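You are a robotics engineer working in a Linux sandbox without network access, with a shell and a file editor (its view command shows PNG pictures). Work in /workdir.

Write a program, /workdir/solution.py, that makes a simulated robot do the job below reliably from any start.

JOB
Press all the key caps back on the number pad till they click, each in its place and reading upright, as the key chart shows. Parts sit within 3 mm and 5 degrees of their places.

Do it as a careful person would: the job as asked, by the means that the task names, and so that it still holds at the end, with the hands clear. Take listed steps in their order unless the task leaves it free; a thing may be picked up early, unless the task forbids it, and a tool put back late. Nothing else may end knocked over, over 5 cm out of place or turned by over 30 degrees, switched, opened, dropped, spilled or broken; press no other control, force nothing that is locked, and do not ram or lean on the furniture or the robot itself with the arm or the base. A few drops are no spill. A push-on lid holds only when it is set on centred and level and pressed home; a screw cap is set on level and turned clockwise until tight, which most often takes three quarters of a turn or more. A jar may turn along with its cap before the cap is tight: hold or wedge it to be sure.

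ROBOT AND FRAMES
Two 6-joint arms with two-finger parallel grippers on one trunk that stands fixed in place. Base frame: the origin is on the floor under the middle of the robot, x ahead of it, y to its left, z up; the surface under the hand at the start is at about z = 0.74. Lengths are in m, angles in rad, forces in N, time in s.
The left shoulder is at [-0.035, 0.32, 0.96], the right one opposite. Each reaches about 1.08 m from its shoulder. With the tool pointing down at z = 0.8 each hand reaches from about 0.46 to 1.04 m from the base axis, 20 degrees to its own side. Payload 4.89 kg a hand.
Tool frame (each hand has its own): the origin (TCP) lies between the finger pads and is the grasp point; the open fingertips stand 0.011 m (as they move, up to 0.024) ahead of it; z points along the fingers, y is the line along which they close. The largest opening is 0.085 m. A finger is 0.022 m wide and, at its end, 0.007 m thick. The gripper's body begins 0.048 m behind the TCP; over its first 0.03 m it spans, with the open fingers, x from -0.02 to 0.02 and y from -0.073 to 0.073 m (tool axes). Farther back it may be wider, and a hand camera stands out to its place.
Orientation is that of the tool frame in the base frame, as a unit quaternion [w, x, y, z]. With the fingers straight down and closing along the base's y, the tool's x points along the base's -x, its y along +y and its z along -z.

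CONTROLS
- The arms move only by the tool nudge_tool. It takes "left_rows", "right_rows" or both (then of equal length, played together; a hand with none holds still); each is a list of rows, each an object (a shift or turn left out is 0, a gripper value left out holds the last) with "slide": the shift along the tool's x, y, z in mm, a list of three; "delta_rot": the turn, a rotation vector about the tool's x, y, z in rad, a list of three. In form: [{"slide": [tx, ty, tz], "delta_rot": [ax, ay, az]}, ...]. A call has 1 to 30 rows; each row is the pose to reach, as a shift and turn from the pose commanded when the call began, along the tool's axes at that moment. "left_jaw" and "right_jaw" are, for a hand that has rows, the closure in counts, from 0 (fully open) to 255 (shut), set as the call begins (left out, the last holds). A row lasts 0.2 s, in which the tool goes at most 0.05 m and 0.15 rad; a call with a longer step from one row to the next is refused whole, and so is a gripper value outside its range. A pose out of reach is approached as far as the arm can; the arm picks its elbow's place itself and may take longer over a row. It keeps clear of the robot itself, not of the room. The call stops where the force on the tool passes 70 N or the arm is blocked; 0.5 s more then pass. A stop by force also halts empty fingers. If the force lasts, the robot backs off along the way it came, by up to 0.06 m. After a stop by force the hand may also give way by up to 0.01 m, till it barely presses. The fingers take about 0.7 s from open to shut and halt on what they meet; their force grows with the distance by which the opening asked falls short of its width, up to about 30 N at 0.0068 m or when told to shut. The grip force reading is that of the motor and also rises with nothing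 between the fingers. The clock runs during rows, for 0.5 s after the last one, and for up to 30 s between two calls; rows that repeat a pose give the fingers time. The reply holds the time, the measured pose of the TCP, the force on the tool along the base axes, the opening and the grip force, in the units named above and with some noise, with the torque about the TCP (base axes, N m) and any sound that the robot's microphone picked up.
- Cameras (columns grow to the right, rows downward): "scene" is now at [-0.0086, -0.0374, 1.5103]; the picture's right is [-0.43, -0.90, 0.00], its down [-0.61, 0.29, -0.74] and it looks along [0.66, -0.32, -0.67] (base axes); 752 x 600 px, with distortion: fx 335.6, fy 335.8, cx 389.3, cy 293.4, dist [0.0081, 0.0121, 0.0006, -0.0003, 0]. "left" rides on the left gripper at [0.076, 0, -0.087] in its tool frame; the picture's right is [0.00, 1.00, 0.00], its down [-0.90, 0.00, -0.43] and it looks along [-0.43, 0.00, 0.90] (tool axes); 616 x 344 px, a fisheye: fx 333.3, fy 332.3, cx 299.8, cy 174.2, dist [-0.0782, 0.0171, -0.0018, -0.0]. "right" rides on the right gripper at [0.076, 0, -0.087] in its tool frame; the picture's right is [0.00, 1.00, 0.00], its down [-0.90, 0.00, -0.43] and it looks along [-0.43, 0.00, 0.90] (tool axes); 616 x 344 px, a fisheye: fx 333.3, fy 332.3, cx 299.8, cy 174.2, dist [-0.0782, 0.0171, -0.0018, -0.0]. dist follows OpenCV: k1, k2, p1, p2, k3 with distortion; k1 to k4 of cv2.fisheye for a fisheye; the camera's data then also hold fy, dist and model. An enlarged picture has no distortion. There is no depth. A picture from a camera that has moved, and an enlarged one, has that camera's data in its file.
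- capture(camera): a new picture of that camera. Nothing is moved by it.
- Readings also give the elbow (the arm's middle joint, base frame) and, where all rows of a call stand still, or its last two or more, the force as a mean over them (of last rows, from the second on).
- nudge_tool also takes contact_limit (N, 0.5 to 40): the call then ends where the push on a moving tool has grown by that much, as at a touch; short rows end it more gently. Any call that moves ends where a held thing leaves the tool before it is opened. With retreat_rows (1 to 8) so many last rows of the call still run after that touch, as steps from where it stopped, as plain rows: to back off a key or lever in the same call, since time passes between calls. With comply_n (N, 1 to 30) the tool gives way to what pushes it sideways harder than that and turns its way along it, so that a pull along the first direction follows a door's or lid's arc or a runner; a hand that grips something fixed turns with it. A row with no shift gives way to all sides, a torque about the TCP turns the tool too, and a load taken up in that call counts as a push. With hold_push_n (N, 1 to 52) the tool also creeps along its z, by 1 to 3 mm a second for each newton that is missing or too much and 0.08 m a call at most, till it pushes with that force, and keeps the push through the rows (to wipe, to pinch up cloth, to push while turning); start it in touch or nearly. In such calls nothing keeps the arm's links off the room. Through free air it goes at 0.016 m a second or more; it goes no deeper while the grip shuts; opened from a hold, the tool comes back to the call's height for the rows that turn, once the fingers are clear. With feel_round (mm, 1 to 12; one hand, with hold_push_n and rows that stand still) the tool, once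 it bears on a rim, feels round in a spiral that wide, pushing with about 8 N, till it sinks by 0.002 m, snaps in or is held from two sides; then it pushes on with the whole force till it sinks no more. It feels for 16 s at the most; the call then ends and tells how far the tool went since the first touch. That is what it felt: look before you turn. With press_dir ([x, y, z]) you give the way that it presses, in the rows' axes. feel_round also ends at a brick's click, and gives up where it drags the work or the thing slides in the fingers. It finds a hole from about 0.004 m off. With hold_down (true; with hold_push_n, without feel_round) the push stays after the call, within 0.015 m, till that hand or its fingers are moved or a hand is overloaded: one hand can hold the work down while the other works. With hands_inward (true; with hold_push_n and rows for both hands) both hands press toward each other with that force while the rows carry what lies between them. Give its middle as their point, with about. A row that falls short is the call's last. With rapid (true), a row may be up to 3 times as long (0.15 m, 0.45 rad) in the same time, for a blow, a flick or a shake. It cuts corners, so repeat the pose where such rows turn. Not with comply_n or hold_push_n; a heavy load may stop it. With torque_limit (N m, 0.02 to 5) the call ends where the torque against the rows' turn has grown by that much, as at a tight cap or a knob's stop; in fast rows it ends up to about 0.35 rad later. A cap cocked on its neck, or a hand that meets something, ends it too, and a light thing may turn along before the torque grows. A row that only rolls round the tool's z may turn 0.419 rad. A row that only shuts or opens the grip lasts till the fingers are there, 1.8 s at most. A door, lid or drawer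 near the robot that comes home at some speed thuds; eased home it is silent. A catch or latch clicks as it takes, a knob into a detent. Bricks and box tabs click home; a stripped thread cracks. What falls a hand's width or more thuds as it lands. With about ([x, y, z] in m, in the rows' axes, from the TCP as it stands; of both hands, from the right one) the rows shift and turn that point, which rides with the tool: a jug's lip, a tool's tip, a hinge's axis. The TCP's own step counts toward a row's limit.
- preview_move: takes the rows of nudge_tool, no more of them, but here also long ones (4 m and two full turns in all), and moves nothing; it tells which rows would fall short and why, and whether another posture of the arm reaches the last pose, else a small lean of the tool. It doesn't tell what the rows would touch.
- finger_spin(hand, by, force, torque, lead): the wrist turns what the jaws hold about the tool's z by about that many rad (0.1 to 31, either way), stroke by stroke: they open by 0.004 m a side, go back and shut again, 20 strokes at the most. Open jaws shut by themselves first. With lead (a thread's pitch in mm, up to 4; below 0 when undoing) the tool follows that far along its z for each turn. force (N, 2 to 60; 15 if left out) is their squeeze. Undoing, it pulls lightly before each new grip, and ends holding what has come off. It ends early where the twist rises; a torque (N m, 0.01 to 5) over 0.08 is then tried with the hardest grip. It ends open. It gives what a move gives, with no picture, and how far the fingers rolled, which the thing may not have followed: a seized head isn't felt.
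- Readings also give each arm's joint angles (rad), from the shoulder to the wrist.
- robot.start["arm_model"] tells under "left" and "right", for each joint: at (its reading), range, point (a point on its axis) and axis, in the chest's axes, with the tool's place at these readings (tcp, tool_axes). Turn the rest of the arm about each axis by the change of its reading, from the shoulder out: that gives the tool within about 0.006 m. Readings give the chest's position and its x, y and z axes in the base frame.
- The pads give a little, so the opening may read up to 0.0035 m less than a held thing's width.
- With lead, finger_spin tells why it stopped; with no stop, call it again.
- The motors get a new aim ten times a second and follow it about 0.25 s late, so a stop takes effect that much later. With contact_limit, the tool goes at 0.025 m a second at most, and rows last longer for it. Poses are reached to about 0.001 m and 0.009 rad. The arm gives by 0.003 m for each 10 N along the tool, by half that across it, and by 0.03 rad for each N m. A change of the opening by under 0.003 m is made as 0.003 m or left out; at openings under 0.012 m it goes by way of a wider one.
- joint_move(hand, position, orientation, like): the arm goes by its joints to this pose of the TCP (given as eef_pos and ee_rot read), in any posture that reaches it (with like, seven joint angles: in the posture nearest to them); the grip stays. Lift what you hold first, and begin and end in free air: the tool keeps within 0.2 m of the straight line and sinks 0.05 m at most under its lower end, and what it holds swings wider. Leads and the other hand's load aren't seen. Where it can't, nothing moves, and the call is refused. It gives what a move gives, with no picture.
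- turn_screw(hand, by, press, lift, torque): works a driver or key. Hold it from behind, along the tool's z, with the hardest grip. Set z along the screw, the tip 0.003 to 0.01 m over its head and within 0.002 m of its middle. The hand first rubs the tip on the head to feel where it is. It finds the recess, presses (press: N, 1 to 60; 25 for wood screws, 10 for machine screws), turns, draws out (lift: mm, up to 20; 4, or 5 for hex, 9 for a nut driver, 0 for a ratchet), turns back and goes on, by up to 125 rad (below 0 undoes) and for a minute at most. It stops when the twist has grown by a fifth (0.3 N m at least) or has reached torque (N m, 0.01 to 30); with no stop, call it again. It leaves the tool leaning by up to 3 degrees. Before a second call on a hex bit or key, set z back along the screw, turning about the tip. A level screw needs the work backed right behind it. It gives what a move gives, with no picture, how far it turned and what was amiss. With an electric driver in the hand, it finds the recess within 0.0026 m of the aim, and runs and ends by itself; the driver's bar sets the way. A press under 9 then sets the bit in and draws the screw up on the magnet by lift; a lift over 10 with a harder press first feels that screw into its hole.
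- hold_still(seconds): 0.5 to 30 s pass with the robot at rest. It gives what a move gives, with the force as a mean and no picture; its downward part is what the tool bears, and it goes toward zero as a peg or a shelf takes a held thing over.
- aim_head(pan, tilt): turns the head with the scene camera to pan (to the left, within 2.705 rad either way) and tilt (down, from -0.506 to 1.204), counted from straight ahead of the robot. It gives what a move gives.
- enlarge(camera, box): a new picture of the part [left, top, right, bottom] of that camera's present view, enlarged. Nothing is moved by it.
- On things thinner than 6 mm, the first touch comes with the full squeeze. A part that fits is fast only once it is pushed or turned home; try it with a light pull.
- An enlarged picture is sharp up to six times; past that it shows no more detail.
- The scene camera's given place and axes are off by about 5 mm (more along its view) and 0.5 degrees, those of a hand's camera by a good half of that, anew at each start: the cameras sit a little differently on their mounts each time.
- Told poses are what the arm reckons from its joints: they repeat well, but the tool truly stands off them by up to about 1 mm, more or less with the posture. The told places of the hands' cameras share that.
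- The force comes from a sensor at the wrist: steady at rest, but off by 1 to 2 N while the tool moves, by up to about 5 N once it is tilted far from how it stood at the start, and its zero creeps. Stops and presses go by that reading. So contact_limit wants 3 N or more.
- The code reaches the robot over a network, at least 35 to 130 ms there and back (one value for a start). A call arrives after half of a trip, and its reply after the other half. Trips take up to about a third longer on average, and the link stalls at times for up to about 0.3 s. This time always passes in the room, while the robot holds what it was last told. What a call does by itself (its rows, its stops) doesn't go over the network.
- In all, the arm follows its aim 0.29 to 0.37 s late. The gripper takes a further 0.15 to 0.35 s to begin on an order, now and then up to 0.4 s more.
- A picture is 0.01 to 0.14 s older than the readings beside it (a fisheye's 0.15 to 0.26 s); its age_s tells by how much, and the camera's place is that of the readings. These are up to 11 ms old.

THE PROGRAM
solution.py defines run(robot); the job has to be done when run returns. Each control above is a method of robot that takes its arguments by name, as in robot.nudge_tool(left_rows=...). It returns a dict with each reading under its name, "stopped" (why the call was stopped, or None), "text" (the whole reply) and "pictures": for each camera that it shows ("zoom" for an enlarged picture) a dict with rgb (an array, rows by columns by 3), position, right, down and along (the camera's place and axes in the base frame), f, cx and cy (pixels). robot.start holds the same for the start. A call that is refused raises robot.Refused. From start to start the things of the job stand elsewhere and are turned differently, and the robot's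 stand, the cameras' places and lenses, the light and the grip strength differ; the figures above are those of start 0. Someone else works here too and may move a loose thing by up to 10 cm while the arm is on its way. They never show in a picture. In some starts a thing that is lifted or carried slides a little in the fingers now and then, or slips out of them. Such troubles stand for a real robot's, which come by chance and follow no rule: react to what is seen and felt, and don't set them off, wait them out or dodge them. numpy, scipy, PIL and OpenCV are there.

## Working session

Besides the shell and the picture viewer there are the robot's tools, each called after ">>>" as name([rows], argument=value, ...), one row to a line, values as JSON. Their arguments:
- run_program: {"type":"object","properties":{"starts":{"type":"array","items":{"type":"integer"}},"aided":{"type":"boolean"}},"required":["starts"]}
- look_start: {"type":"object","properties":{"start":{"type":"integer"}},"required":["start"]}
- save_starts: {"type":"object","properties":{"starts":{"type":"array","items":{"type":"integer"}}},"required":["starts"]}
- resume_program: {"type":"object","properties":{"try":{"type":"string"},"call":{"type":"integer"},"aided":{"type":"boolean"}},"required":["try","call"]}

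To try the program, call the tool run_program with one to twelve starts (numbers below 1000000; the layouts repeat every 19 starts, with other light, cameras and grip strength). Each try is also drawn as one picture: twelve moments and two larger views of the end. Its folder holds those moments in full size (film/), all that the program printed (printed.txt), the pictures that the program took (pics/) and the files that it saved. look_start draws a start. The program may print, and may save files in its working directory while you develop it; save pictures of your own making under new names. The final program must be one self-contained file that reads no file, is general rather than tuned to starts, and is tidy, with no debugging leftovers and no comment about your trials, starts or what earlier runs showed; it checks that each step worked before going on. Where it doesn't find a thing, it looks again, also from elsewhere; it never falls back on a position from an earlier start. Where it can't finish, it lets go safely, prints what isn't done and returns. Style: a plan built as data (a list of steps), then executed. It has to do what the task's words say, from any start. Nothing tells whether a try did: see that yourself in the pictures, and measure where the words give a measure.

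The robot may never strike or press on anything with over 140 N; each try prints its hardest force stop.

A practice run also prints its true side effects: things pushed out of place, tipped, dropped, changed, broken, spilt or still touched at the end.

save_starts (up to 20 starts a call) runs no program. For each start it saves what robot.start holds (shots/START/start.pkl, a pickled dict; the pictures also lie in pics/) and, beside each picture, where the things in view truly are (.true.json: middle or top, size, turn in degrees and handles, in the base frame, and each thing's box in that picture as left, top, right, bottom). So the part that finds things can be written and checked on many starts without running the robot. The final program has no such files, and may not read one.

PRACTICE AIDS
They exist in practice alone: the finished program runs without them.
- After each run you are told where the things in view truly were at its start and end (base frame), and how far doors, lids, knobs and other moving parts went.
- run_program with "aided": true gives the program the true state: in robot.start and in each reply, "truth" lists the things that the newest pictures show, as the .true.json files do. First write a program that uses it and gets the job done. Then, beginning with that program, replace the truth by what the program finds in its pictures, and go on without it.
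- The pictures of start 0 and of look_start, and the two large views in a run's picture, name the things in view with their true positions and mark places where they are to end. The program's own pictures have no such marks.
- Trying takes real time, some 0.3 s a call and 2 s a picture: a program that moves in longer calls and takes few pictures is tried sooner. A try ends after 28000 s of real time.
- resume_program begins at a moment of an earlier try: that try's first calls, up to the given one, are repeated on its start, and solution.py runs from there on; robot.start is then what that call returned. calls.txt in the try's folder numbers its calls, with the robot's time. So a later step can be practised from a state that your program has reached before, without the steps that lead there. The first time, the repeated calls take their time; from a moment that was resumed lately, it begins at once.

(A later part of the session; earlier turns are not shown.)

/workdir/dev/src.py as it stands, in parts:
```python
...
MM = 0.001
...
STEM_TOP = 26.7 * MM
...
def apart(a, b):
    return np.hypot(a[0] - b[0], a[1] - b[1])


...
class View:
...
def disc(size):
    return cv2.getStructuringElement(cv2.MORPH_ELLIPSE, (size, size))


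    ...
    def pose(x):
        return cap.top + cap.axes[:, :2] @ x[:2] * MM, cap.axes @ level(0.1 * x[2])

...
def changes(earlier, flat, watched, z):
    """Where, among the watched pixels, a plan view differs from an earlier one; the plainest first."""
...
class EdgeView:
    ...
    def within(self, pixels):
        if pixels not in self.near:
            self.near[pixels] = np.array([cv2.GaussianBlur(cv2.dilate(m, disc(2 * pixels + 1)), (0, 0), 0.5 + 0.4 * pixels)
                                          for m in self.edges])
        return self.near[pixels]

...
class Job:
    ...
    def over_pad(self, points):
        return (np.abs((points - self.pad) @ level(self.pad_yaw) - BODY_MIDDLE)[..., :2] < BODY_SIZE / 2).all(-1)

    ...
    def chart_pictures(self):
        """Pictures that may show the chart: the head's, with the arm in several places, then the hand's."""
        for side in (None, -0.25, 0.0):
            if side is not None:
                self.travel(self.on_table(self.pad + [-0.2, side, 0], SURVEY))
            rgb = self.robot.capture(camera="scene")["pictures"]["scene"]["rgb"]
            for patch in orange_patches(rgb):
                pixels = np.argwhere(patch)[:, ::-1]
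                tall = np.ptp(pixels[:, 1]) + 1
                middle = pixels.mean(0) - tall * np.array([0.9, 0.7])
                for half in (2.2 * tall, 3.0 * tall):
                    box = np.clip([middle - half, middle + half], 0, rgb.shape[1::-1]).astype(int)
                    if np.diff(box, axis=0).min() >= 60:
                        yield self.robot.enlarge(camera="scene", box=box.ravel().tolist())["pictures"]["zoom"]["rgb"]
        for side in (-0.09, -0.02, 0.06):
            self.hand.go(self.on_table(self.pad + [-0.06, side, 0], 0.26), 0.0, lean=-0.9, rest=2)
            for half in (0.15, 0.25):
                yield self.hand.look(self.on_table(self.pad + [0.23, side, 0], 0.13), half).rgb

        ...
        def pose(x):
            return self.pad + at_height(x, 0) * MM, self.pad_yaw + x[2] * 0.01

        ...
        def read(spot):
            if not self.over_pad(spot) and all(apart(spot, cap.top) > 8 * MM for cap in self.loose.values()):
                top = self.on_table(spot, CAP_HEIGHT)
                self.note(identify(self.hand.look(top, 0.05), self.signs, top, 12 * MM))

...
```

```bash
cd /workdir; sed -n 820,1230p dev/src.py
```

```text
                gaps.append((view.on_level(pixels, z) - pad - STEMS[keys] @ level(yaw).T)[:, :2].ravel() / MM)
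            return np.concatenate(gaps)

        fit = least_squares(misfit, np.zeros(9), loss="soft_l1", f_scale=0.3)
        if np.median(np.abs(fit.fun)) > 0.5:
            raise Trouble("the views of the pad do not agree")
        hand.mount, hand.mount_axes, self.pad, self.pad_yaw = unpack(fit.x)

    def keys_seen(self, view, reach, lift=0.0):
        """By key, the seated caps and the bare stems that show within reach of their places."""
        places = {name: self.home(name).top + lift * UP for name in KEYS}
        caps = [find_sign(view, name, self.signs[name], places[name], reach) for name in self.seated]
        caps = {cap.name: cap for cap in caps if cap.match > GOOD_SIGN and apart(cap.top, places[cap.name]) < reach}
        spots = red_spots(view, self.table + STEM_MIDDLE + lift)[1]
        return caps, {name: spot for spot in spots for name in KEYS
                      if name not in caps and apart(spot, places[name]) < reach}

    def look_at_pad(self):
        """Measure anew where the loose pad lies and what is on it; returns a plan view and the keys not seen."""
        for enough in (12, 8):
            point = self.on_table(self.pad, SEATED_TOP)
            self.travel(self.hand.station(point, self.table + 0.16, slant=0.33), gap=WIDE)
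            view = self.hand.look(point, 0.075)
            caps, stems = self.keys_seen(view, 4 * MM)
            marks = {**stems, **{name: cap.top for name, cap in caps.items()}}
            if len(marks) >= enough:
                break
            self.find_pad()
        else:
            raise Trouble("the pad's keys could not be seen")
        grid, seen = np.array([stem_of(name) for name in marks]), np.array(list(marks.values()))

        def pose(x):
            return self.pad + at_height(x, 0) * MM, self.pad_yaw + x[2] * 0.01

        def misfit(x):
            pad, yaw = pose(x)
            return (pad + grid @ level(yaw).T - seen)[:, :2].ravel() / MM

        moved = least_squares(misfit, np.zeros(3), loss="soft_l1", f_scale=0.2).x
        self.pad, self.pad_yaw = pose(moved * np.clip(np.linalg.norm(moved) / 1.5, 0.4, 1))      # small shifts are partly noise
        self.seated -= set(stems)
        self.done = {name for name, cap in caps.items() if apart(cap.top, self.home(name).top) < 3 * MM
                     and abs(wrap(heading(cap.axes) - self.pad_yaw)) < np.radians(5)}
        plan = clutter(view, self.on_table(self.pad, SEATED_TOP), 0.085, self.pad_yaw)[0]
        return plan, [name for name in KEYS if name not in marks]

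    def check_pad(self):
        self.pad_plan = self.look_at_pad()[0]

    # ---- finding caps

    def note(self, cap):
        """Note a cap that stands upright on the table, in the place of any other noted there."""
        if not cap or cap.name in self.seated or self.over_pad(cap.top):
            return False
        self.loose = {name: other for name, other in self.loose.items() if apart(other.top, cap.top) > 12 * MM}
        self.loose[cap.name] = cap
        return True

    def look_over(self, tile, wanted=None):
        """Note the upright caps in one part of the table; returns where else something new lies."""
        point = self.on_table(self.origin + tile, CAP_HEIGHT / 2)
        view = self.survey_view(point)
        flat, busy = clutter(view, point, 0.2)

        def new_things():
            known = [np.r_[self.body(), self.body() + (SEATED_TOP - BODY_TOP) * UP],
                     *map(cap_points, self.loose.values())]
            watched = (busy > 0) & ~np.any([flat.mask(points, 7) for points in known], 0)
            return changes(self.tile_plans.setdefault(tile, flat), flat, watched, point[2])

        def read(spot):
            if not self.over_pad(spot) and all(apart(spot, cap.top) > 8 * MM for cap in self.loose.values()):
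                top = self.on_table(spot, CAP_HEIGHT)
                self.note(identify(self.hand.look(top, 0.05), self.signs, top, 12 * MM))

        for spot in lumps(flat, busy, point[2]) + new_things():
            read(spot)
        if wanted and wanted not in self.loose:
            read(rough_matches(view, {wanted: self.signs[wanted]}, self.on_table(point, CAP_HEIGHT), 0.13)[0].top)
        return new_things()

    def survey(self):
        """Look over the whole table, tile by neighbouring tile."""
        for tile in sorted(TILES, key=lambda tile: (tile[0], tile[1] * (-1) ** round(tile[0] / 0.16))):
            self.look_over(tile)

    def can_rest(self, cap):
        """Whether a cap could lie so: flat on the table, or propped by the pad or by other caps."""
        points = cap_points(cap)
        gaps = cKDTree(np.r_[self.solids(), self.switches()]).query(points)[0]
        on_a_face = np.abs(tilt(cap.axes) - RESTING_TILTS).min() < 0.17
        flat = on_a_face and abs(points[:, 2].min() - self.table) < 3 * MM
        return (flat or gaps.min() < 3 * MM) and np.mean(gaps < 1.5 * MM) < 0.4

    def examine(self, spot):
        """Look at a spot from several sides; returns the cap there, if any, and the view from above."""
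        hand, point = self.hand, self.on_table(spot, 26 * MM)
        views = []
        for offset in ((-0.06, 0.11, 0.19), (-0.13, 0, 0.19), (-0.06, -0.11, 0.19), (-0.03, 0, 0.19)):
            place = hand.within_reach(point + offset - tool_axes(0) @ hand.mount)
            self.travel(np.minimum(place, self.origin + [0.13, 1, 1]), gap=WIDE)
            views.append(hand.look(self.on_table(spot, 18 * MM), 0.05))
        middles = point + np.mgrid[-18:19:2, -18:19:2, -20:21:2].reshape(3, -1).T * MM
        middles = middles[cKDTree(self.solids()).query(middles)[0] > 4 * MM]
        kinds = {foot_size(name).max(): name for name in KEYS if name not in self.seated}
        fits = [fit_shape(views, name, point, middles) for name in kinds.values()]
        fits = [cap for cap in fits if cap.match > GOOD_SHAPE and self.can_rest(cap)]
        return max(fits, key=lambda cap: cap.match, default=None), views[-1]

    def leads(self, name):
        """Lists of spots where a stray cap may lie: on the pad, tile by tile, and last the doubtful ones."""
        plan, hidden = self.look_at_pad()
        yield [spot for spot in changes(self.pad_plan, plan, plan.seen, self.table + STEM_TOP) if self.over_pad(spot)]
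        doubtful = [self.home(key).top for key in hidden]
        for tile in sorted(TILES, key=lambda tile: apart(self.origin + tile, self.lost_at)):
            likely = []
            for spot in self.look_over(tile, name):
                near_chart = spot[0] > self.origin[0] + 0.15
                seen_before = any(apart(spot, other) < 12 * MM for other in self.bad_spots)
                (doubtful if near_chart or seen_before else likely).append(spot)
            yield likely
        yield [spot for k, spot in enumerate(doubtful) if all(apart(spot, other) > 12 * MM for other in doubtful[:k])][:10]

    def search(self, name):
        """Look for a cap till it is known to stand upright; caps that lie badly are put right on the way."""
        for spots in self.leads(name):
            for spot in spots:
                if name not in self.loose and self.has_time():
                    cap, view = self.examine(spot)
                    if cap:
                        self.put_right(cap, view)
                    else:
                        self.bad_spots.append(spot)
            if name in self.loose:
                return
        raise DeadEnd("it was not found")

    def close_look(self, name):
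        """Stand over the cap and measure it; returns it with the view."""
        for _ in range(4):
            if name not in self.loose:
                self.search(name)
            last = self.lost_at = self.loose.pop(name).top
            self.travel(self.hand.within_reach(self.on_table(last, TRAVEL)), gap=WIDE)
            view = self.hand.look(last, 0.04)
            rough = rough_matches(view, {name: self.signs[name]}, last, 25 * MM)[0]
            cap = identify(view, self.signs, rough.top)
            if self.note(cap) and cap.name == name and apart(cap.top, last) < 10 * MM:
                return self.loose.pop(name), view
        raise Trouble("it could not be measured")

    # ---- taking and putting down

    def grips(self, cap, view, yaws, shifts, depth):
        """The grips on this cap, each with a cost for what may be in its way."""
        points, obstacles = cap_points(cap), np.r_[self.solids(), self.switches()]
        obstacles = obstacles[np.linalg.norm(obstacles - cap.top, axis=1) < 0.07]
        flat, busy = clutter(view, self.on_table(cap.top, CAP_HEIGHT / 2), 40 * MM)
        things = flat.on_level(np.argwhere((busy > 0) & flat.seen & ~flat.mask(points, 11))[:, ::-1],
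                               self.table + CAP_HEIGHT / 2)
        things = things[~self.over_pad(things)]
        for yaw in wrap(np.asarray(yaws)):
            camera = cap.top + tool_axes(yaw) @ self.hand.mount
            clear_of_chart = camera[0] < max(self.origin[0] + 0.1, cap.top[0] + 0.015)
            if clear_of_chart and WRIST[0] < yaw < WRIST[1]:
                for shift in shifts:
                    grip = grip_on(points, obstacles, yaw, shift, depth)
                    failed = sum(apart(bad.place, grip.place) < 5 * MM and abs(np.sin(bad.yaw - yaw)) < 0.3
                                 for bad in self.bad_grips)
                    yield min(under_fingers(things, grip).sum() / 40, 3) + 4 * failed + 0.3 * abs(yaw), grip

    def edge_grip(self, cap, view):
        """The best square grip on an upright cap's upper edge, or None where there is no room."""
        options = []
        for cost, grip in self.grips(cap, view, heading(cap.axes) + np.arange(4) * np.pi / 2, [0], EDGE_GRIP):
            at_pad = wrap(self.pad_yaw + grip.yaw - heading(cap.axes))
            if grip.depth > 0.95 * EDGE_GRIP and cost < 7:
                options.append((cost + 2 * (abs(at_pad) > 2) + 0.6 * (grip.width > 0.025), grip))
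        return min(options, key=lambda option: option[0])[1] if options else None

    def firm_grip(self, cap, view):
        """The best grip on a cap that lies anyhow: deep, square on its faces and fit to tip it."""
        def cost(option):
            crowding, grip = option
            aside = apart(grip.place, cap.top - cap.axes[:, 2] * CAP_HEIGHT / 2)
            tilt_left = tipping(cap.axes[:, 2] @ tool_axes(grip.yaw))[1]
            by_ends = (grip.width > 0.028) * (-5 if tilt(cap.axes) > UPSIDE_DOWN else 1)    # it rolls only sideways
            return crowding - grip.depth / MM + 9 * askew(cap, grip) + 0.2 * aside / MM + 4 * tilt_left + by_ends

        shifts = np.array([0, -3, 3, -6, 6, -10, 10]) * MM
        grip = min(self.grips(cap, view, np.radians(np.arange(0, 360, 3)), shifts, FIRM_GRIP), key=cost)[1]
        crowded = any(apart(cap.top, other.top) < 40 * MM for other in self.loose.values())
        poor = grip.depth < EDGE_GRIP or askew(cap, grip) > 0.15
        if grip.depth < 0.5 * MM or (poor and crowded and self.first_round):
            raise DeadEnd("there is no room for the fingers")
        return grip

    def take(self, cap, grip):
        """Shut the fingers on the cap; returns its pose in the tool's frame."""
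        hand = self.hand
        self.bad_grips.append(grip)
        hand.set_gap(grip.width + 2 * PLAY)
        above = grip.place + (grip.depth + 5 * MM) * UP
        if not self.travel(at_height(above, max(above[2] + 8 * MM, self.table + TRAVEL)), grip.yaw):
            raise Trouble("the hand could not get over it")
        if hand.go(above, step=5 * MM, touch=5) and hand.go(grip.place, step=2.5 * MM, touch=4):
            hand.settle(grip.place, 1.2 * MM, 0.5 * MM)
        if hand.place[2] - grip.place[2] > max(grip.depth / 2, 0.7 * MM):
            raise Trouble("the fingers met something beside it")
        hand.set_gap(0)
        if not 9 * MM < hand.gap < grip.width + MM:
            raise Trouble("the fingers did not shut on it")
        self.holding = self.bad_grips.pop()
        held = hand.to_tool(cap)
        return held._replace(top=held.top - [0, (held.top - held.axes[:, 2] * CAP_HEIGHT / 2)[1], 0])

    def carry(self, place, yaw, lean=0.0):
        """Lift the held cap to this height and bring it there."""
        hand = self.hand
        if not (hand.rise(place[2]) and hand.go(place, yaw, rest=2)
                and (not lean or hand.go(place, lean=lean))) or hand.gap < 9 * MM:
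            raise Trouble("it slipped out of the fingers")

    def release(self):
        hand = self.hand
        self.holding = None
        hand.set_gap(hand.gap + 8 * MM)
        hand.rise(max(self.table + TRAVEL, hand.aim[2] + 10 * MM))

    def let_go(self):
        """Put back whatever is still held, and lift the hand."""
        hand, grip = self.hand, self.holding
        if grip and hand.gap > 9 * MM:
            if self.travel(grip.place + 20 * MM * UP, grip.yaw):
                hand.go(grip.place, step=2 * MM, touch=3)
            self.release()
        self.holding, self.lost_at = None, hand.place
        hand.rise(self.table + TRAVEL + 20 * MM)

    def ease_off_pad(self):
        """Lift a cap that lay on the pad a little, and see that the pad does not come along."""
        lift = 12 * MM
        self.hand.rise(self.hand.aim[2] + lift)
        view = self.hand.look(self.on_table(self.pad, SEATED_TOP), 0.065)
        stayed, came = (sum(map(len, self.keys_seen(view, 2 * MM, height))) for height in (0, lift))
        if came > stayed + 2:
            raise DeadEnd("a cap is stuck on the pad")

    def put_right(self, cap, view):
        """Bring a cap to a bare spot and tip it over there till it stands on its foot."""
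        hand = self.hand
        for _ in range(5):
            grip, spot = self.firm_grip(cap, view), self.bare_spot()
            held = self.take(cap, grip)
            if self.over_pad(cap.top):
                self.ease_off_pad()
            lean = tipping(held.axes[:, 2])[0]
            yaw = np.pi / 2 if not lean and held.axes[1, 2] > 0.5 else -np.pi / 2      # ready for the next grip
            points = np.r_[cap_points(held), [(-FINGER[0] / 2, 0, TIP), (FINGER[0] / 2, 0, TIP)]]
            clear = max(self.table + SEATED_TOP + points[:, 2].max(), hand.aim[2]) + 12 * MM
            points = points @ tool_axes(yaw, lean).T
            down = at_height(spot - points.mean(0), self.table + MM - points[:, 2].min())
            self.carry(at_height(down, clear), yaw, lean)
            if not hand.go(down + 8 * MM * UP, lean=lean, step=0.015) and hand.gap < 9 * MM:
                raise Trouble("it slipped out of the fingers")
            hand.go(down, lean=lean, step=1.5 * MM, touch=3)
            self.release()
            cap, view = self.examine(spot)
            if not cap:
                raise Trouble("it rolled away")
            if tilt(cap.axes) < 0.3 and self.note(identify(view, self.signs, self.on_table(cap.top, CAP_HEIGHT))):
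                return
        raise Trouble("it could not be stood on its foot")

    # ---- fitting one cap

    def in_fingers(self, held, sign):
        """Measure the held cap anew, in the tool's frame."""
        expected = self.hand.from_tool(held)
        view = self.hand.look(expected.top, 0.022)
        cap = find_sign(view, held.name, sign, expected.top, 4 * MM, expected.axes)
        if cap.match < 0.7 or apart(cap.top, expected.top) > 1.6 * MM:
            raise Trouble("it slid in the fingers")
        return self.hand.to_tool(cap)

    def set_on_stem(self, held):
        """Lower the cap till the fingertips are level with the seated caps, and let go."""
        hand, home = self.hand, self.home(held.name).top
        yaw = hand.yaw + wrap(self.pad_yaw - heading(tool_axes(hand.yaw) @ held.axes))
        foot = tool_axes(yaw) @ (held.top - CAP_HEIGHT * held.axes[:, 2])
        above = self.on_table(home, STEM_TOP + 1.5 * MM) - foot
        down = at_height(above, home[2] + fingertips(hand.gap) + 0.5 * MM)
        if hand.go(at_height(above, hand.aim[2]), yaw, rest=0) and hand.go(above, step=4 * MM, touch=5):
            hand.settle(above, 0.5 * MM, 1.0 * MM)
            hand.go(down + (hand.aim - hand.place) * [0.5, 0.5, 0], step=1.2 * MM, touch=4)
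        if hand.gap < 9 * MM or hand.place[2] > down[2] + 1.8 * MM:
            raise Trouble("it did not go onto its stem")
        self.release()

    def bring(self, name):
        """Fetch the cap and leave it on its stem."""
        cap, view = self.close_look(name)
        grip = self.edge_grip(cap, view)
        if not grip:
            try:
                self.put_right(cap, view)
            except DeadEnd:
                self.note(cap)
                raise
            raise Trouble("it had to be moved into the open first")
        light = self.signs[name].light
        ink = ink_reader(view, light, cap.top, cap.axes)(cap.top, cap.axes)
        held = self.take(cap, grip)
        yaw = wrap(self.pad_yaw + grip.yaw - heading(cap.axes) + 0.3) - 0.3
        self.carry(self.on_table(self.home(name).top, TRAVEL), yaw)
        self.set_on_stem(self.in_fingers(held, Sign(light, np.float32(ink).reshape(SIGN_SIDE, -1))))

    def turn_on_stem(self, name):
        """How far the cap is turned as it rests on its stem, or None if it is not there."""
        hand, top = self.hand, self.home(name).top + CLICK_TRAVEL * UP
        self.travel(self.on_table(top, TRAVEL + 12 * MM), hand.yaw, 45 * MM)
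        cap = identify(hand.look(top, 0.025), self.signs, top, 4 * MM)
        if cap and cap.name == name and apart(cap.top, top) < 2.5 * MM:
            off = wrap(heading(cap.axes) - self.pad_yaw)
            if abs(off) < 0.35:
                return off
        return None

    def square_up(self, name):
        """Turn a resting cap square, by shutting the fingers on its upper edge."""
        hand, home = self.hand, self.home(name)
        quarters = round((hand.yaw - self.pad_yaw) / (np.pi / 2))
        width = foot_size(name)[1 - quarters % 2]
        place = home.top + (fingertips(width - 2 * CAP_TAPER) + 0.2 * MM) * UP
        hand.go(place + 6 * MM * UP, self.pad_yaw + quarters * np.pi / 2, gap=width + PLAY, rest=3)
        if hand.go(place, step=1.2 * MM, touch=3):
            hand.settle(place, 0.6 * MM, 0.3 * MM)
        hand.set_gap(width - 5 * MM)
        self.release()

    def press_home(self, name):
        hand, contact = self.hand, self.home(name).top + TIP * UP
        if not hand.go(contact + 9 * MM * UP, gap=0, rest=3):
            raise Trouble("the hand could not get over it")
        for force in (17, 26, 34):
            hand.go(contact - force * GIVE * UP, step=2 * MM)
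            done = "snap" in hand.reply["text"] or hand.place[2] < contact[2] + 0.3 * MM
            hand.go(contact + 4 * MM * UP, rest=0)
            if done:
                return
        raise Trouble("it did not click")

    def seat(self, name):
        turned = None if name in self.loose else self.turn_on_stem(name)
        if turned is None:
            self.bring(name)
            turned = self.turn_on_stem(name)
        for _ in range(3):
            if turned is not None and abs(turned) > np.radians(3):
                self.square_up(name)
                turned = self.turn_on_stem(name)
        if turned is None:
            raise Trouble("it did not settle on its stem")
        self.press_home(name)
        self.seated.add(name)

    def has_time(self):
        return self.hand.reply["clock"] < PATIENCE

    def fit_cap(self, name):
        """Seat one cap and check the pad; after a trouble, look again and try anew."""
        for attempts_left in reversed(range(10)):
            try:
                self.seat(name)
                break
            except (Trouble, self.robot.Refused) as trouble:
                self.let_go()
                self.look_at_pad()
                if isinstance(trouble, DeadEnd) or not attempts_left or not self.has_time():
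                    self.reasons[name] = trouble
                    return
        self.check_pad()

    def fit_the_rest(self):
        self.first_round = False
        for name in KEYS:
            if name not in self.seated and self.has_time():
                self.fit_cap(name)

    def stand_clear(self):
        self.let_go()
        self.hand.rise(self.table + 0.25, gap=WIDE)


def run(robot):
    job = Job(robot)
    plan = [(job.clear_left_arm,), (job.find_pad,), (job.read_chart,), (job.feel_table,),
            (job.measure_pad,), (job.check_pad,), (job.survey,),
            *((job.fit_cap, name) for name in KEYS),
            (job.fit_the_rest,), (job.fit_the_rest,)]
    try:
        for step, *arguments in plan:
            step(*arguments)
    except (Trouble, robot.Refused) as trouble:
        print(f"Stopped: {trouble}")
    job.stand_clear()
    left = [f"{name} ({job.reasons.get(name, 'not seen in its place')})" for name in KEYS if name not in job.done]
    print("Not done: " + ", ".join(left) if left else "All key caps are pressed home.")
```

```bash
cd /workdir; awk 'length>116{print FILENAME": "FNR": "length}' dev/src.py; python3 - <<'E'
import ast,re,collections
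s=open('dev/src.py').read()
t=ast.parse(s)
names=set()
for n in ast.walk(t):
    if isinstance(n,(ast.FunctionDef,ast.ClassDef)): names.add(n.name)
    if isinstance(n,ast.Name) and isinstance(n.ctx,ast.Store): names.add(n.id)
    if isinstance(n,ast.Attribute) and isinstance(n.ctx,ast.Store): names.add(n.attr)
    if isinstance(n,ast.arg): names.add(n.arg)
for n in sorted(names):
    c=len(re.findall(r'\b'+n+r'\b',s))
    if c<2: print(n,c)
E
python3 -m pyflakes dev/src.py 2>&1 | head; grep -n "open(\|print(\|truth\|start 0\|trial" dev/src.py
```

```text
dev/src.py: 478: 123
dev/src.py: 756: 117
dev/src.py: 860: 128
dev/src.py: 934: 118
dev/src.py: 943: 123
run 1
python3.13: No module named pyflakes
1226:        print(f"Stopped: {trouble}")
1229:    print("Not done: " + ", ".join(left) if left else "All key caps are pressed home.")
```

```bash
cd /workdir; python3 - <<'E'
p='dev/src.py'
s=open(p).read()
def rep(a,b):
    global s
    assert s.count(a)==1,a
    s=s.replace(a,b)
rep("""            self.near[pixels] = np.array([cv2.GaussianBlur(cv2.dilate(m, disc(2 * pixels + 1)), (0, 0), 0.5 + 0.4 * pixels)
                                          for m in self.edges])
""","""            spread = (cv2.dilate(edges, disc(2 * pixels + 1)) for edges in self.edges)
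            self.near[pixels] = np.array([cv2.GaussianBlur(edges, (0, 0), 0.5 + 0.4 * pixels) for edges in spread])
""")
rep("""                        yield self.robot.enlarge(camera="scene", box=box.ravel().tolist())["pictures"]["zoom"]["rgb"]
""","""                        reply = self.robot.enlarge(camera="scene", box=box.ravel().tolist())
                        yield reply["pictures"]["zoom"]["rgb"]
""")
rep("""        self.pad, self.pad_yaw = pose(moved * np.clip(np.linalg.norm(moved) / 1.5, 0.4, 1))      # small shifts are partly noise
""","""        trusted = np.clip(np.linalg.norm(moved) / 1.5, 0.4, 1)      # a small shift is partly noise
        self.pad, self.pad_yaw = pose(trusted * moved)
""")
rep("""        yield [spot for spot in changes(self.pad_plan, plan, plan.seen, self.table + STEM_TOP) if self.over_pad(spot)]
""","""        yield list(filter(self.over_pad, changes(self.pad_plan, plan, plan.seen, self.table + STEM_TOP)))
""")
rep("""        yield [spot for k, spot in enumerate(doubtful) if all(apart(spot, other) > 12 * MM for other in doubtful[:k])][:10]
""","""        yield [spot for k, spot in enumerate(doubtful)
               if all(apart(spot, other) > 12 * MM for other in doubtful[:k])][:10]
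""")
open(p,'w').write(s)
E
python3 -c "import ast;ast.parse(open('/workdir/dev/src.py').read())"; cp dev/src.py solution.py; cp dev/src.py dev/src_v6.py; awk 'length>116' solution.py
```

```text
(no output)
```

>>> run_program(starts=[130,131,132,133,134,135,136,137,138,139])

```text
start 130: the program ran to its end; ended at 827 s after 566 calls; force stops 0; side effects: none; picture: runs/019_start130/film.png
truly, at the start (base frame, m): num lock key cap middle [0.529, -0.236, 0.746], turned -124.0 degrees; slash key cap middle [0.658, -0.783, 0.746], turned -66.0 degrees; star key cap middle [0.725, -0.299, 0.746], turned -108.0 degrees; minus key cap middle [0.543, -0.63, 0.746], turned -143.0 degrees; seven key cap middle [0.474, -0.411, 0.746], turned -104.0 degrees; eight key cap middle [0.493, -0.462, 0.746], turned 171.0 degrees; nine key cap middle [0.775, -0.391, 0.746], turned -170.0 degrees; plus key cap middle [0.724, -0.363, 0.746], turned -89.0 degrees; four key cap middle [0.767, -0.678, 0.746], turned -22.0 degrees; five key cap middle [0.72, -0.543, 0.746], turned 172.0 degrees; six key cap middle [0.564, -0.401, 0.746], turned 165.0 degrees; one key cap middle [0.639, -0.289, 0.746], turned -57.0 degrees; two key cap middle [0.593, -0.327, 0.746], turned -171.0 degrees; three key cap middle [0.728, -0.227, 0.746], turned 176.0 degrees; enter key cap middle [0.656, -0.536, 0.746], turned 116.0 degrees; zero key cap middle [0.556, -0.48, 0.746], turned -4.0 degrees
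truly, at the end (base frame, m): num lock key cap middle [0.696, -0.411, 0.767], turned -90.0 degrees; slash key cap middle [0.696, -0.43, 0.767], turned -90.0 degrees; star key cap middle [0.696, -0.449, 0.767], turned -89.0 degrees; minus key cap middle [0.696, -0.468, 0.767], turned -90.0 degrees; seven key cap middle [0.677, -0.411, 0.767], turned -90.0 degrees; eight key cap middle [0.677, -0.43, 0.767], turned -90.0 degrees; nine key cap middle [0.677, -0.449, 0.767], turned -90.0 degrees; plus key cap middle [0.668, -0.468, 0.767], turned -89.0 degrees; four key cap middle [0.658, -0.411, 0.767], turned -90.0 degrees; five key cap middle [0.658, -0.43, 0.767], turned -90.0 degrees; six key cap middle [0.658, -0.449, 0.767], turned -90.0 degrees; one key cap middle [0.639, -0.411, 0.767], turned -89.0 degrees; two key cap middle [0.639, -0.43, 0.767], turned -90.0 degrees; three key cap middle [0.639, -0.449, 0.767], turned -90.0 degrees; enter key cap middle [0.63, -0.468, 0.767], turned -90.0 degrees; zero key cap middle [0.62, -0.421, 0.767], turned -91.0 degrees
All key caps are pressed home.

start 131: the program ran to its end; ended at 853 s after 547 calls; force stops 0; side effects: none; picture: runs/019_start131/film.png
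truly, at the start (base frame, m): num lock key cap middle [0.513, -0.549, 0.746], turned 80.0 degrees; slash key cap middle [0.818, -0.321, 0.746], turned 133.0 degrees; star key cap middle [0.709, -0.345, 0.746], turned 154.0 degrees; minus key cap middle [0.646, -0.61, 0.746], turned 71.0 degrees; seven key cap middle [0.776, -0.573, 0.746], turned -118.0 degrees; eight key cap middle [0.572, -0.444, 0.746], turned 86.0 degrees; nine key cap middle [0.615, -0.546, 0.746], turned -108.0 degrees; plus key cap middle [0.623, -0.209, 0.746], turned -34.0 degrees; four key cap middle [0.503, -0.477, 0.746], turned -137.0 degrees; five key cap middle [0.778, -0.703, 0.746], turned 71.0 degrees; six key cap middle [0.767, -0.36, 0.746], turned -58.0 degrees; one key cap middle [0.826, -0.467, 0.746], turned 31.0 degrees; two key cap middle [0.557, -0.205, 0.746], turned 44.0 degrees; three key cap middle [0.551, -0.406, 0.746], turned -106.0 degrees; enter key cap middle [0.654, -0.332, 0.746], turned -73.0 degrees; zero key cap middle [0.722, -0.545, 0.746], turned 28.0 degrees
truly, at the end (base frame, m): num lock key cap middle [0.751, -0.412, 0.767], turned -91.0 degrees; slash key cap middle [0.751, -0.431, 0.767], turned -90.0 degrees; star key cap middle [0.751, -0.45, 0.767], turned -90.0 degrees; minus key cap middle [0.751, -0.469, 0.767], turned -91.0 degrees; seven key cap middle [0.732, -0.412, 0.767], turned -90.0 degrees; eight key cap middle [0.732, -0.431, 0.767], turned -89.0 degrees; nine key cap middle [0.732, -0.45, 0.767], turned -91.0 degrees; plus key cap middle [0.722, -0.468, 0.767], turned -91.0 degrees; four key cap middle [0.713, -0.411, 0.767], turned -91.0 degrees; five key cap middle [0.713, -0.43, 0.767], turned -92.0 degrees; six key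 cap middle [0.713, -0.449, 0.767], turned -90.0 degrees; one key cap middle [0.694, -0.411, 0.767], turned -91.0 degrees; two key cap middle [0.694, -0.43, 0.767], turned -90.0 degrees; three key cap middle [0.694, -0.449, 0.767], turned -90.0 degrees; enter key cap middle [0.684, -0.468, 0.767], turned -91.0 degrees; zero key cap middle [0.675, -0.421, 0.767], turned -91.0 degrees
All key caps are pressed home.

start 132: the program ran to its end; ended at 833 s after 559 calls; force stops 0; side effects: none; picture: runs/019_start132/film.png
truly, at the start (base frame, m): num lock key cap middle [0.652, -0.265, 0.746], turned -97.0 degrees; slash key cap middle [0.704, -0.616, 0.746], turned 129.0 degrees; star key cap middle [0.578, -0.258, 0.746], turned -25.0 degrees; minus key cap middle [0.831, -0.274, 0.746], turned -136.0 degrees; seven key cap middle [0.808, -0.649, 0.746], turned -22.0 degrees; eight key cap middle [0.724, -0.534, 0.746], turned 149.0 degrees; nine key cap middle [0.669, -0.549, 0.746], turned -67.0 degrees; plus key cap middle [0.729, -0.341, 0.746], turned 153.0 degrees; four key cap middle [0.47, -0.595, 0.746], turned -6.0 degrees; five key cap middle [0.526, -0.58, 0.746], turned -175.0 degrees; six key cap middle [0.69, -0.682, 0.746], turned 73.0 degrees; one key cap middle [0.845, -0.184, 0.746], turned -121.0 degrees; two key cap middle [0.842, -0.47, 0.746], turned 83.0 degrees; three key cap middle [0.798, -0.218, 0.746], turned 118.0 degrees; enter key cap middle [0.704, -0.263, 0.746], turned -121.0 degrees; zero key cap middle [0.791, -0.323, 0.746], turned 69.0 degrees
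truly, at the end (base frame, m): num lock key cap middle [0.747, -0.412, 0.767], turned -90.0 degrees; slash key cap middle [0.747, -0.431, 0.767], turned -90.0 degrees; star key cap middle [0.747, -0.45, 0.767], turned -89.0 degrees; minus key cap middle [0.747, -0.469, 0.767], turned -92.0 degrees; seven key cap middle [0.728, -0.412, 0.767], turned -90.0 degrees; eight key cap middle [0.728, -0.431, 0.767], turned -90.0 degrees; nine key cap middle [0.728, -0.45, 0.767], turned -90.0 degrees; plus key cap middle [0.718, -0.469, 0.767], turned -90.0 degrees; four key cap middle [0.709, -0.412, 0.767], turned -90.0 degrees; five key cap middle [0.709, -0.431, 0.767], turned -90.0 degrees; six key cap middle [0.709, -0.45, 0.767], turned -90.0 degrees; one key cap middle [0.69, -0.412, 0.767], turned -90.0 degrees; two key cap middle [0.69, -0.431, 0.767], turned -91.0 degrees; three key cap middle [0.69, -0.45, 0.767], turned -90.0 degrees; enter key cap middle [0.68, -0.469, 0.767], turned -90.0 degrees; zero key cap middle [0.671, -0.421, 0.767], turned -91.0 degrees
All key caps are pressed home.

start 133: the program ran to its end; ended at 835 s after 554 calls; force stops 0; side effects: none; picture: runs/019_start133/film.png
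truly, at the start (base frame, m): num lock key cap middle [0.556, -0.338, 0.746], turned -63.0 degrees; slash key cap middle [0.879, -0.495, 0.746], turned 97.0 degrees; star key cap middle [0.653, -0.357, 0.746], turned 89.0 degrees; minus key cap middle [0.861, -0.625, 0.746], turned 57.0 degrees; seven key cap middle [0.672, -0.583, 0.746], turned -103.0 degrees; eight key cap middle [0.701, -0.524, 0.746], turned -4.0 degrees; nine key cap middle [0.643, -0.204, 0.746], turned -15.0 degrees; plus key cap middle [0.83, -0.533, 0.746], turned -36.0 degrees; four key cap middle [0.742, -0.525, 0.746], turned 69.0 degrees; five key cap middle [0.756, -0.646, 0.746], turned -46.0 degrees; six key cap middle [0.715, -0.569, 0.746], turned 161.0 degrees; one key cap middle [0.615, -0.371, 0.746], turned -175.0 degrees; two key cap middle [0.791, -0.339, 0.746], turned 150.0 degrees; three key cap middle [0.717, -0.268, 0.746], turned 120.0 degrees; enter key cap middle [0.873, -0.355, 0.746], turned -28.0 degrees; zero key cap middle [0.719, -0.352, 0.746], turned 156.0 degrees
truly, at the end (base frame, m): num lock key cap middle [0.796, -0.411, 0.767], turned -90.0 degrees; slash key cap middle [0.796, -0.43, 0.767], turned -90.0 degrees; star key cap middle [0.796, -0.449, 0.767], turned -90.0 degrees; minus key cap middle [0.796, -0.468, 0.767], turned -91.0 degrees; seven key cap middle [0.777, -0.411, 0.767], turned -91.0 degrees; eight key cap middle [0.777, -0.43, 0.767], turned -89.0 degrees; nine key cap middle [0.777, -0.449, 0.767], turned -90.0 degrees; plus key cap middle [0.768, -0.468, 0.767], turned -90.0 degrees; four key cap middle [0.758, -0.411, 0.767], turned -89.0 degrees; five key cap middle [0.758, -0.43, 0.767], turned -89.0 degrees; six key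 cap middle [0.758, -0.449, 0.767], turned -90.0 degrees; one key cap middle [0.739, -0.411, 0.767], turned -90.0 degrees; two key cap middle [0.739, -0.43, 0.767], turned -90.0 degrees; three key cap middle [0.739, -0.449, 0.767], turned -91.0 degrees; enter key cap middle [0.73, -0.468, 0.767], turned -90.0 degrees; zero key cap middle [0.72, -0.421, 0.767], turned -89.0 degrees
All key caps are pressed home.

start 134: the program ran to its end; ended at 1186 s after 702 calls; force stops 0; side effects: none; picture: runs/019_start134/film.png
truly, at the start (base frame, m): num lock key cap middle [0.519, -0.411, 0.746], turned -76.0 degrees; slash key cap middle [0.541, -0.35, 0.746], turned -20.0 degrees; star key cap middle [0.733, -0.413, 0.746], turned 172.0 degrees; minus key cap middle [0.687, -0.329, 0.746], turned 39.0 degrees; seven key cap middle [0.419, -0.682, 0.746], turned 144.0 degrees; eight key cap middle [0.736, -0.551, 0.746], turned 96.0 degrees; nine key cap middle [0.486, -0.33, 0.746], turned 153.0 degrees; plus key cap middle [0.637, -0.275, 0.746], turned 77.0 degrees; four key cap middle [0.392, -0.644, 0.746], turned -82.0 degrees; five key cap middle [0.589, -0.32, 0.746], turned -68.0 degrees; six key cap middle [0.56, -0.647, 0.746], turned -87.0 degrees; one key cap middle [0.693, -0.192, 0.746], turned -166.0 degrees; two key cap middle [0.342, -0.422, 0.746], turned -36.0 degrees; three key cap middle [0.44, -0.235, 0.746], turned 91.0 degrees; enter key cap middle [0.41, -0.519, 0.746], turned -53.0 degrees; zero key cap middle [0.478, -0.565, 0.746], turned -2.0 degrees
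truly, at the end (base frame, m): num lock key cap middle [0.648, -0.411, 0.767], turned -90.0 degrees; slash key cap middle [0.648, -0.43, 0.767], turned -90.0 degrees; star key cap middle [0.648, -0.449, 0.767], turned -90.0 degrees; minus key cap middle [0.649, -0.468, 0.767], turned -90.0 degrees; seven key cap middle [0.629, -0.411, 0.767], turned -89.0 degrees; eight key cap middle [0.629, -0.43, 0.767], turned -90.0 degrees; nine key cap middle [0.629, -0.449, 0.767], turned -90.0 degrees; plus key cap middle [0.62, -0.468, 0.767], turned -89.0 degrees; four key cap middle [0.61, -0.411, 0.767], turned -89.0 degrees; five key cap middle [0.61, -0.43, 0.767], turned -90.0 degrees; six key cap middle [0.61, -0.449, 0.767], turned -90.0 degrees; one key cap middle [0.591, -0.411, 0.767], turned -90.0 degrees; two key cap middle [0.591, -0.43, 0.767], turned -89.0 degrees; three key cap middle [0.591, -0.449, 0.767], turned -91.0 degrees; enter key cap middle [0.582, -0.468, 0.767], turned -90.0 degrees; zero key cap middle [0.572, -0.421, 0.767], turned -90.0 degrees
All key caps are pressed home.

start 135: the program ran to its end; ended at 26 s after 22 calls; force stops 0; side effects: none; picture: runs/019_start135/film.png
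truly, at the start (base frame, m): num lock key cap middle [0.868, -0.371, 0.746], turned -38.0 degrees; slash key cap middle [0.731, -0.69, 0.746], turned -51.0 degrees; star key cap middle [0.829, -0.54, 0.746], turned -16.0 degrees; minus key cap middle [0.674, -0.399, 0.746], turned -112.0 degrees; seven key cap middle [0.815, -0.63, 0.746], turned 161.0 degrees; eight key cap middle [0.66, -0.698, 0.746], turned -1.0 degrees; nine key cap middle [0.875, -0.503, 0.746], turned -76.0 degrees; plus key cap middle [0.699, -0.304, 0.746], turned 15.0 degrees; four key cap middle [0.593, -0.641, 0.746], turned -134.0 degrees; five key cap middle [0.593, -0.535, 0.746], turned 122.0 degrees; six key cap middle [0.698, -0.607, 0.746], turned -94.0 degrees; one key cap middle [0.575, -0.492, 0.746], turned -91.0 degrees; two key cap middle [0.713, -0.226, 0.746], turned -59.0 degrees; three key cap middle [0.743, -0.302, 0.746], turned -129.0 degrees; enter key cap middle [0.76, -0.588, 0.746], turned 136.0 degrees; zero key cap middle [0.522, -0.476, 0.746], turned -99.0 degrees
truly, at the end (base frame, m): num lock key cap middle [0.868, -0.371, 0.746], turned -38.0 degrees; slash key cap middle [0.731, -0.69, 0.746], turned -51.0 degrees; star key cap middle [0.829, -0.54, 0.746], turned -16.0 degrees; minus key cap middle [0.674, -0.399, 0.746], turned -112.0 degrees; seven key cap middle [0.815, -0.63, 0.746], turned 161.0 degrees; eight key cap middle [0.66, -0.698, 0.746], turned -1.0 degrees; nine key cap middle [0.875, -0.503, 0.746], turned -76.0 degrees; plus key cap middle [0.699, -0.304, 0.746], turned 15.0 degrees; four key cap middle [0.593, -0.641, 0.746], turned -134.0 degrees; five key cap middle [0.593, -0.535, 0.746], turned 122.0 degrees; six key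 cap middle [0.698, -0.607, 0.746], turned -94.0 degrees; one key cap middle [0.575, -0.492, 0.746], turned -91.0 degrees; two key cap middle [0.713, -0.226, 0.746], turned -59.0 degrees; three key cap middle [0.743, -0.302, 0.746], turned -129.0 degrees; enter key cap middle [0.76, -0.588, 0.746], turned 136.0 degrees; zero key cap middle [0.522, -0.476, 0.746], turned -99.0 degrees
Stopped: the number pad was not found
Not done: num lock (not seen in its place), slash (not seen in its place), star (not seen in its place), minus (not seen in its place), seven (not seen in its place), eight (not seen in its place), nine (not seen in its place), plus (not seen in its place), four (not seen in its place), five (not seen in its place), six (not seen in its place), one (not seen in its place), two (not seen in its place), three (not seen in its place), enter (not seen in its place), zero (not seen in its place), dot (not seen in its place)

start 136: the program ran to its end; ended at 850 s after 562 calls; force stops 0; side effects: none; picture: runs/019_start136/film.png
truly, at the start (base frame, m): num lock key cap middle [0.5, -0.227, 0.746], turned 53.0 degrees; slash key cap middle [0.568, -0.686, 0.746], turned -8.0 degrees; star key cap middle [0.64, -0.347, 0.746], turned -16.0 degrees; minus key cap middle [0.652, -0.589, 0.746], turned 125.0 degrees; seven key cap middle [0.499, -0.423, 0.746], turned 172.0 degrees; eight key cap middle [0.737, -0.45, 0.746], turned 89.0 degrees; nine key cap middle [0.6, -0.2, 0.746], turned -51.0 degrees; plus key cap middle [0.372, -0.312, 0.746], turned 52.0 degrees; four key cap middle [0.54, -0.349, 0.746], turned -27.0 degrees; five key cap middle [0.571, -0.584, 0.746], turned -26.0 degrees; six key cap middle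 [0.609, -0.662, 0.746], turned -39.0 degrees; one key cap middle [0.704, -0.199, 0.746], turned 75.0 degrees; two key cap middle [0.718, -0.265, 0.746], turned 47.0 degrees; three key cap middle [0.667, -0.536, 0.746], turned 13.0 degrees; enter key cap middle [0.539, -0.525, 0.746], turned 144.0 degrees; zero key cap middle [0.492, -0.365, 0.746], turned 33.0 degrees
truly, at the end (base frame, m): num lock key cap middle [0.648, -0.411, 0.767], turned -91.0 degrees; slash key cap middle [0.649, -0.43, 0.767], turned -90.0 degrees; star key cap middle [0.649, -0.449, 0.767], turned -90.0 degrees; minus key cap middle [0.649, -0.468, 0.767], turned -90.0 degrees; seven key cap middle [0.629, -0.411, 0.767], turned -90.0 degrees; eight key cap middle [0.63, -0.43, 0.767], turned -90.0 degrees; nine key cap middle [0.63, -0.449, 0.767], turned -90.0 degrees; plus key cap middle [0.62, -0.468, 0.767], turned -91.0 degrees; four key cap middle [0.61, -0.411, 0.767], turned -90.0 degrees; five key cap middle [0.611, -0.43, 0.767], turned -90.0 degrees; six key cap middle [0.611, -0.449, 0.767], turned -90.0 degrees; one key cap middle [0.591, -0.412, 0.767], turned -90.0 degrees; two key cap middle [0.592, -0.431, 0.767], turned -89.0 degrees; three key cap middle [0.592, -0.45, 0.767], turned -88.0 degrees; enter key cap middle [0.582, -0.469, 0.767], turned -89.0 degrees; zero key cap middle [0.573, -0.421, 0.767], turned -91.0 degrees
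All key caps are pressed home.

start 137: the program ran to its end; ended at 835 s after 540 calls; force stops 0; side effects: none; picture: runs/019_start137/film.png
truly, at the start (base frame, m): num lock key cap middle [0.701, -0.288, 0.746], turned 123.0 degrees; slash key cap middle [0.444, -0.479, 0.746], turned 25.0 degrees; star key cap middle [0.436, -0.437, 0.746], turned 131.0 degrees; minus key cap middle [0.554, -0.636, 0.746], turned -55.0 degrees; seven key cap middle [0.516, -0.594, 0.746], turned -172.0 degrees; eight key cap middle [0.709, -0.61, 0.746], turned -125.0 degrees; nine key cap middle [0.714, -0.457, 0.746], turned -146.0 degrees; plus key cap middle [0.635, -0.606, 0.746], turned -125.0 degrees; four key cap middle [0.545, -0.306, 0.746], turned 95.0 degrees; five key cap middle [0.404, -0.618, 0.746], turned 142.0 degrees; six key cap middle [0.649, -0.312, 0.746], turned 31.0 degrees; one key cap middle [0.615, -0.395, 0.746], turned -25.0 degrees; two key cap middle [0.507, -0.411, 0.746], turned -27.0 degrees; three key cap middle [0.562, -0.57, 0.746], turned 21.0 degrees; enter key cap middle [0.657, -0.38, 0.746], turned -8.0 degrees; zero key cap middle [0.435, -0.702, 0.746], turned 114.0 degrees
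truly, at the end (base frame, m): num lock key cap middle [0.646, -0.461, 0.767], turned -90.0 degrees; slash key cap middle [0.646, -0.48, 0.767], turned -91.0 degrees; star key cap middle [0.646, -0.499, 0.767], turned -90.0 degrees; minus key cap middle [0.646, -0.518, 0.767], turned -91.0 degrees; seven key cap middle [0.627, -0.461, 0.767], turned -90.0 degrees; eight key cap middle [0.627, -0.48, 0.767], turned -90.0 degrees; nine key cap middle [0.627, -0.499, 0.767], turned -90.0 degrees; plus key cap middle [0.618, -0.518, 0.767], turned -90.0 degrees; four key cap middle [0.608, -0.461, 0.767], turned -90.0 degrees; five key cap middle [0.608, -0.48, 0.767], turned -90.0 degrees; six key cap middle [0.608, -0.499, 0.767], turned -90.0 degrees; one key cap middle [0.589, -0.461, 0.767], turned -90.0 degrees; two key cap middle [0.589, -0.48, 0.767], turned -91.0 degrees; three key cap middle [0.589, -0.499, 0.767], turned -90.0 degrees; enter key cap middle [0.58, -0.518, 0.767], turned -90.0 degrees; zero key cap middle [0.57, -0.471, 0.767], turned -93.0 degrees
All key caps are pressed home.

start 138: the program ran to its end; ended at 928 s after 620 calls; force stops 0; side effects: none; picture: runs/019_start138/film.png
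truly, at the start (base frame, m): num lock key cap middle [0.459, -0.468, 0.746], turned -23.0 degrees; slash key cap middle [0.706, -0.567, 0.746], turned 39.0 degrees; star key cap middle [0.623, -0.285, 0.746], turned 26.0 degrees; minus key cap middle [0.644, -0.759, 0.746], turned -117.0 degrees; seven key cap middle [0.634, -0.681, 0.746], turned -137.0 degrees; eight key cap middle [0.653, -0.592, 0.746], turned 138.0 degrees; nine key cap middle [0.687, -0.199, 0.746], turned 144.0 degrees; plus key cap middle [0.54, -0.539, 0.746], turned 111.0 degrees; four key cap middle [0.488, -0.334, 0.746], turned -46.0 degrees; five key cap middle [0.487, -0.587, 0.746], turned -30.0 degrees; six key cap middle [0.725, -0.729, 0.746], turned -171.0 degrees; one key cap middle [0.672, -0.262, 0.746], turned 79.0 degrees; two key cap middle [0.649, -0.33, 0.746], turned 144.0 degrees; three key cap middle [0.505, -0.296, 0.746], turned -3.0 degrees; enter key cap middle [0.4, -0.271, 0.746], turned -17.0 degrees; zero key cap middle [0.632, -0.211, 0.746], turned 153.0 degrees
truly, at the end (base frame, m): num lock key cap middle [0.647, -0.411, 0.767], turned -90.0 degrees; slash key cap middle [0.647, -0.43, 0.767], turned -90.0 degrees; star key cap middle [0.647, -0.449, 0.767], turned -90.0 degrees; minus key cap middle [0.647, -0.468, 0.767], turned -89.0 degrees; seven key cap middle [0.628, -0.411, 0.767], turned -90.0 degrees; eight key cap middle [0.628, -0.43, 0.767], turned -90.0 degrees; nine key cap middle [0.628, -0.449, 0.767], turned -89.0 degrees; plus key cap middle [0.618, -0.468, 0.767], turned -89.0 degrees; four key cap middle [0.609, -0.412, 0.767], turned -90.0 degrees; five key cap middle [0.609, -0.431, 0.767], turned -90.0 degrees; six key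 cap middle [0.609, -0.45, 0.767], turned -90.0 degrees; one key cap middle [0.59, -0.412, 0.767], turned -90.0 degrees; two key cap middle [0.59, -0.431, 0.767], turned -90.0 degrees; three key cap middle [0.59, -0.45, 0.767], turned -92.0 degrees; enter key cap middle [0.58, -0.469, 0.767], turned -90.0 degrees; zero key cap middle [0.571, -0.421, 0.767], turned -90.0 degrees
All key caps are pressed home.

start 139: the program ran to its end; ended at 833 s after 546 calls; force stops 0; side effects: none; picture: runs/019_start139/film.png
truly, at the start (base frame, m): num lock key cap middle [0.854, -0.265, 0.746], turned -104.0 degrees; slash key cap middle [0.595, -0.59, 0.746], turned -171.0 degrees; star key cap middle [0.716, -0.643, 0.746], turned 129.0 degrees; minus key cap middle [0.851, -0.334, 0.746], turned 159.0 degrees; seven key cap middle [0.844, -0.611, 0.746], turned 119.0 degrees; eight key cap middle [0.593, -0.404, 0.746], turned -150.0 degrees; nine key cap middle [0.694, -0.36, 0.746], turned -151.0 degrees; plus key cap middle [0.776, -0.301, 0.746], turned 32.0 degrees; four key cap middle [0.731, -0.286, 0.746], turned 4.0 degrees; five key cap middle [0.779, -0.519, 0.746], turned 36.0 degrees; six key cap middle [0.6, -0.316, 0.746], turned 73.0 degrees; one key cap middle [0.497, -0.331, 0.746], turned -131.0 degrees; two key cap middle [0.594, -0.25, 0.746], turned 127.0 degrees; three key cap middle [0.832, -0.497, 0.746], turned 110.0 degrees; enter key cap middle [0.775, -0.234, 0.746], turned -108.0 degrees; zero key cap middle [0.564, -0.529, 0.746], turned -147.0 degrees
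truly, at the end (base frame, m): num lock key cap middle [0.746, -0.411, 0.767], turned -90.0 degrees; slash key cap middle [0.746, -0.43, 0.767], turned -90.0 degrees; star key cap middle [0.746, -0.449, 0.767], turned -90.0 degrees; minus key cap middle [0.746, -0.468, 0.767], turned -90.0 degrees; seven key cap middle [0.727, -0.411, 0.767], turned -90.0 degrees; eight key cap middle [0.727, -0.43, 0.767], turned -90.0 degrees; nine key cap middle [0.727, -0.449, 0.767], turned -90.0 degrees; plus key cap middle [0.718, -0.468, 0.767], turned -90.0 degrees; four key cap middle [0.708, -0.411, 0.767], turned -90.0 degrees; five key cap middle [0.708, -0.43, 0.767], turned -89.0 degrees; six key cap middle [0.708, -0.449, 0.767], turned -90.0 degrees; one key cap middle [0.689, -0.411, 0.767], turned -90.0 degrees; two key cap middle [0.689, -0.43, 0.767], turned -90.0 degrees; three key cap middle [0.689, -0.449, 0.767], turned -90.0 degrees; enter key cap middle [0.68, -0.468, 0.767], turned -90.0 degrees; zero key cap middle [0.67, -0.421, 0.767], turned -90.0 degrees
All key caps are pressed home.
```

```bash
cd /workdir; ls runs/019_start135 runs/019_start135/pics; cat runs/019_start135/calls.txt | cut -c1-200
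```

```text
runs/019_start135:
calls.txt
film
film.png
pics
printed.txt
solution.py

runs/019_start135/pics:
000_left.json
000_left.png
000_right.json
000_right.png
000_scene.json
000_scene.png
005_zoom.json
005_zoom.png
007_zoom.json
007_zoom.png
009_zoom.json
009_zoom.png
012_zoom.json
012_zoom.png
014_zoom.json
014_zoom.png
016_zoom.json
016_zoom.png
019_zoom.json
019_zoom.png
021_zoom.json
021_zoom.png
023_zoom.json
023_zoom.png
1 3.4 s nudge_tool
2 6.7 s nudge_tool
3 8.0 s nudge_tool
4 8.1 s enlarge
5 9.4 s nudge_tool
6 9.4 s enlarge
7 10.8 s nudge_tool
8 10.9 s enlarge
9 12.8 s nudge_tool
10 12.8 s enlarge
11 15.4 s nudge_tool
12 15.4 s enlarge
13 16.8 s nudge_tool
14 16.8 s enlarge
15 19.2 s nudge_tool
16 19.2 s enlarge
17 20.8 s nudge_tool
18 20.8 s enlarge
19 23.6 s nudge_tool
20 23.6 s enlarge
21 24.6 s nudge_tool
22 25.5 s nudge_tool
```

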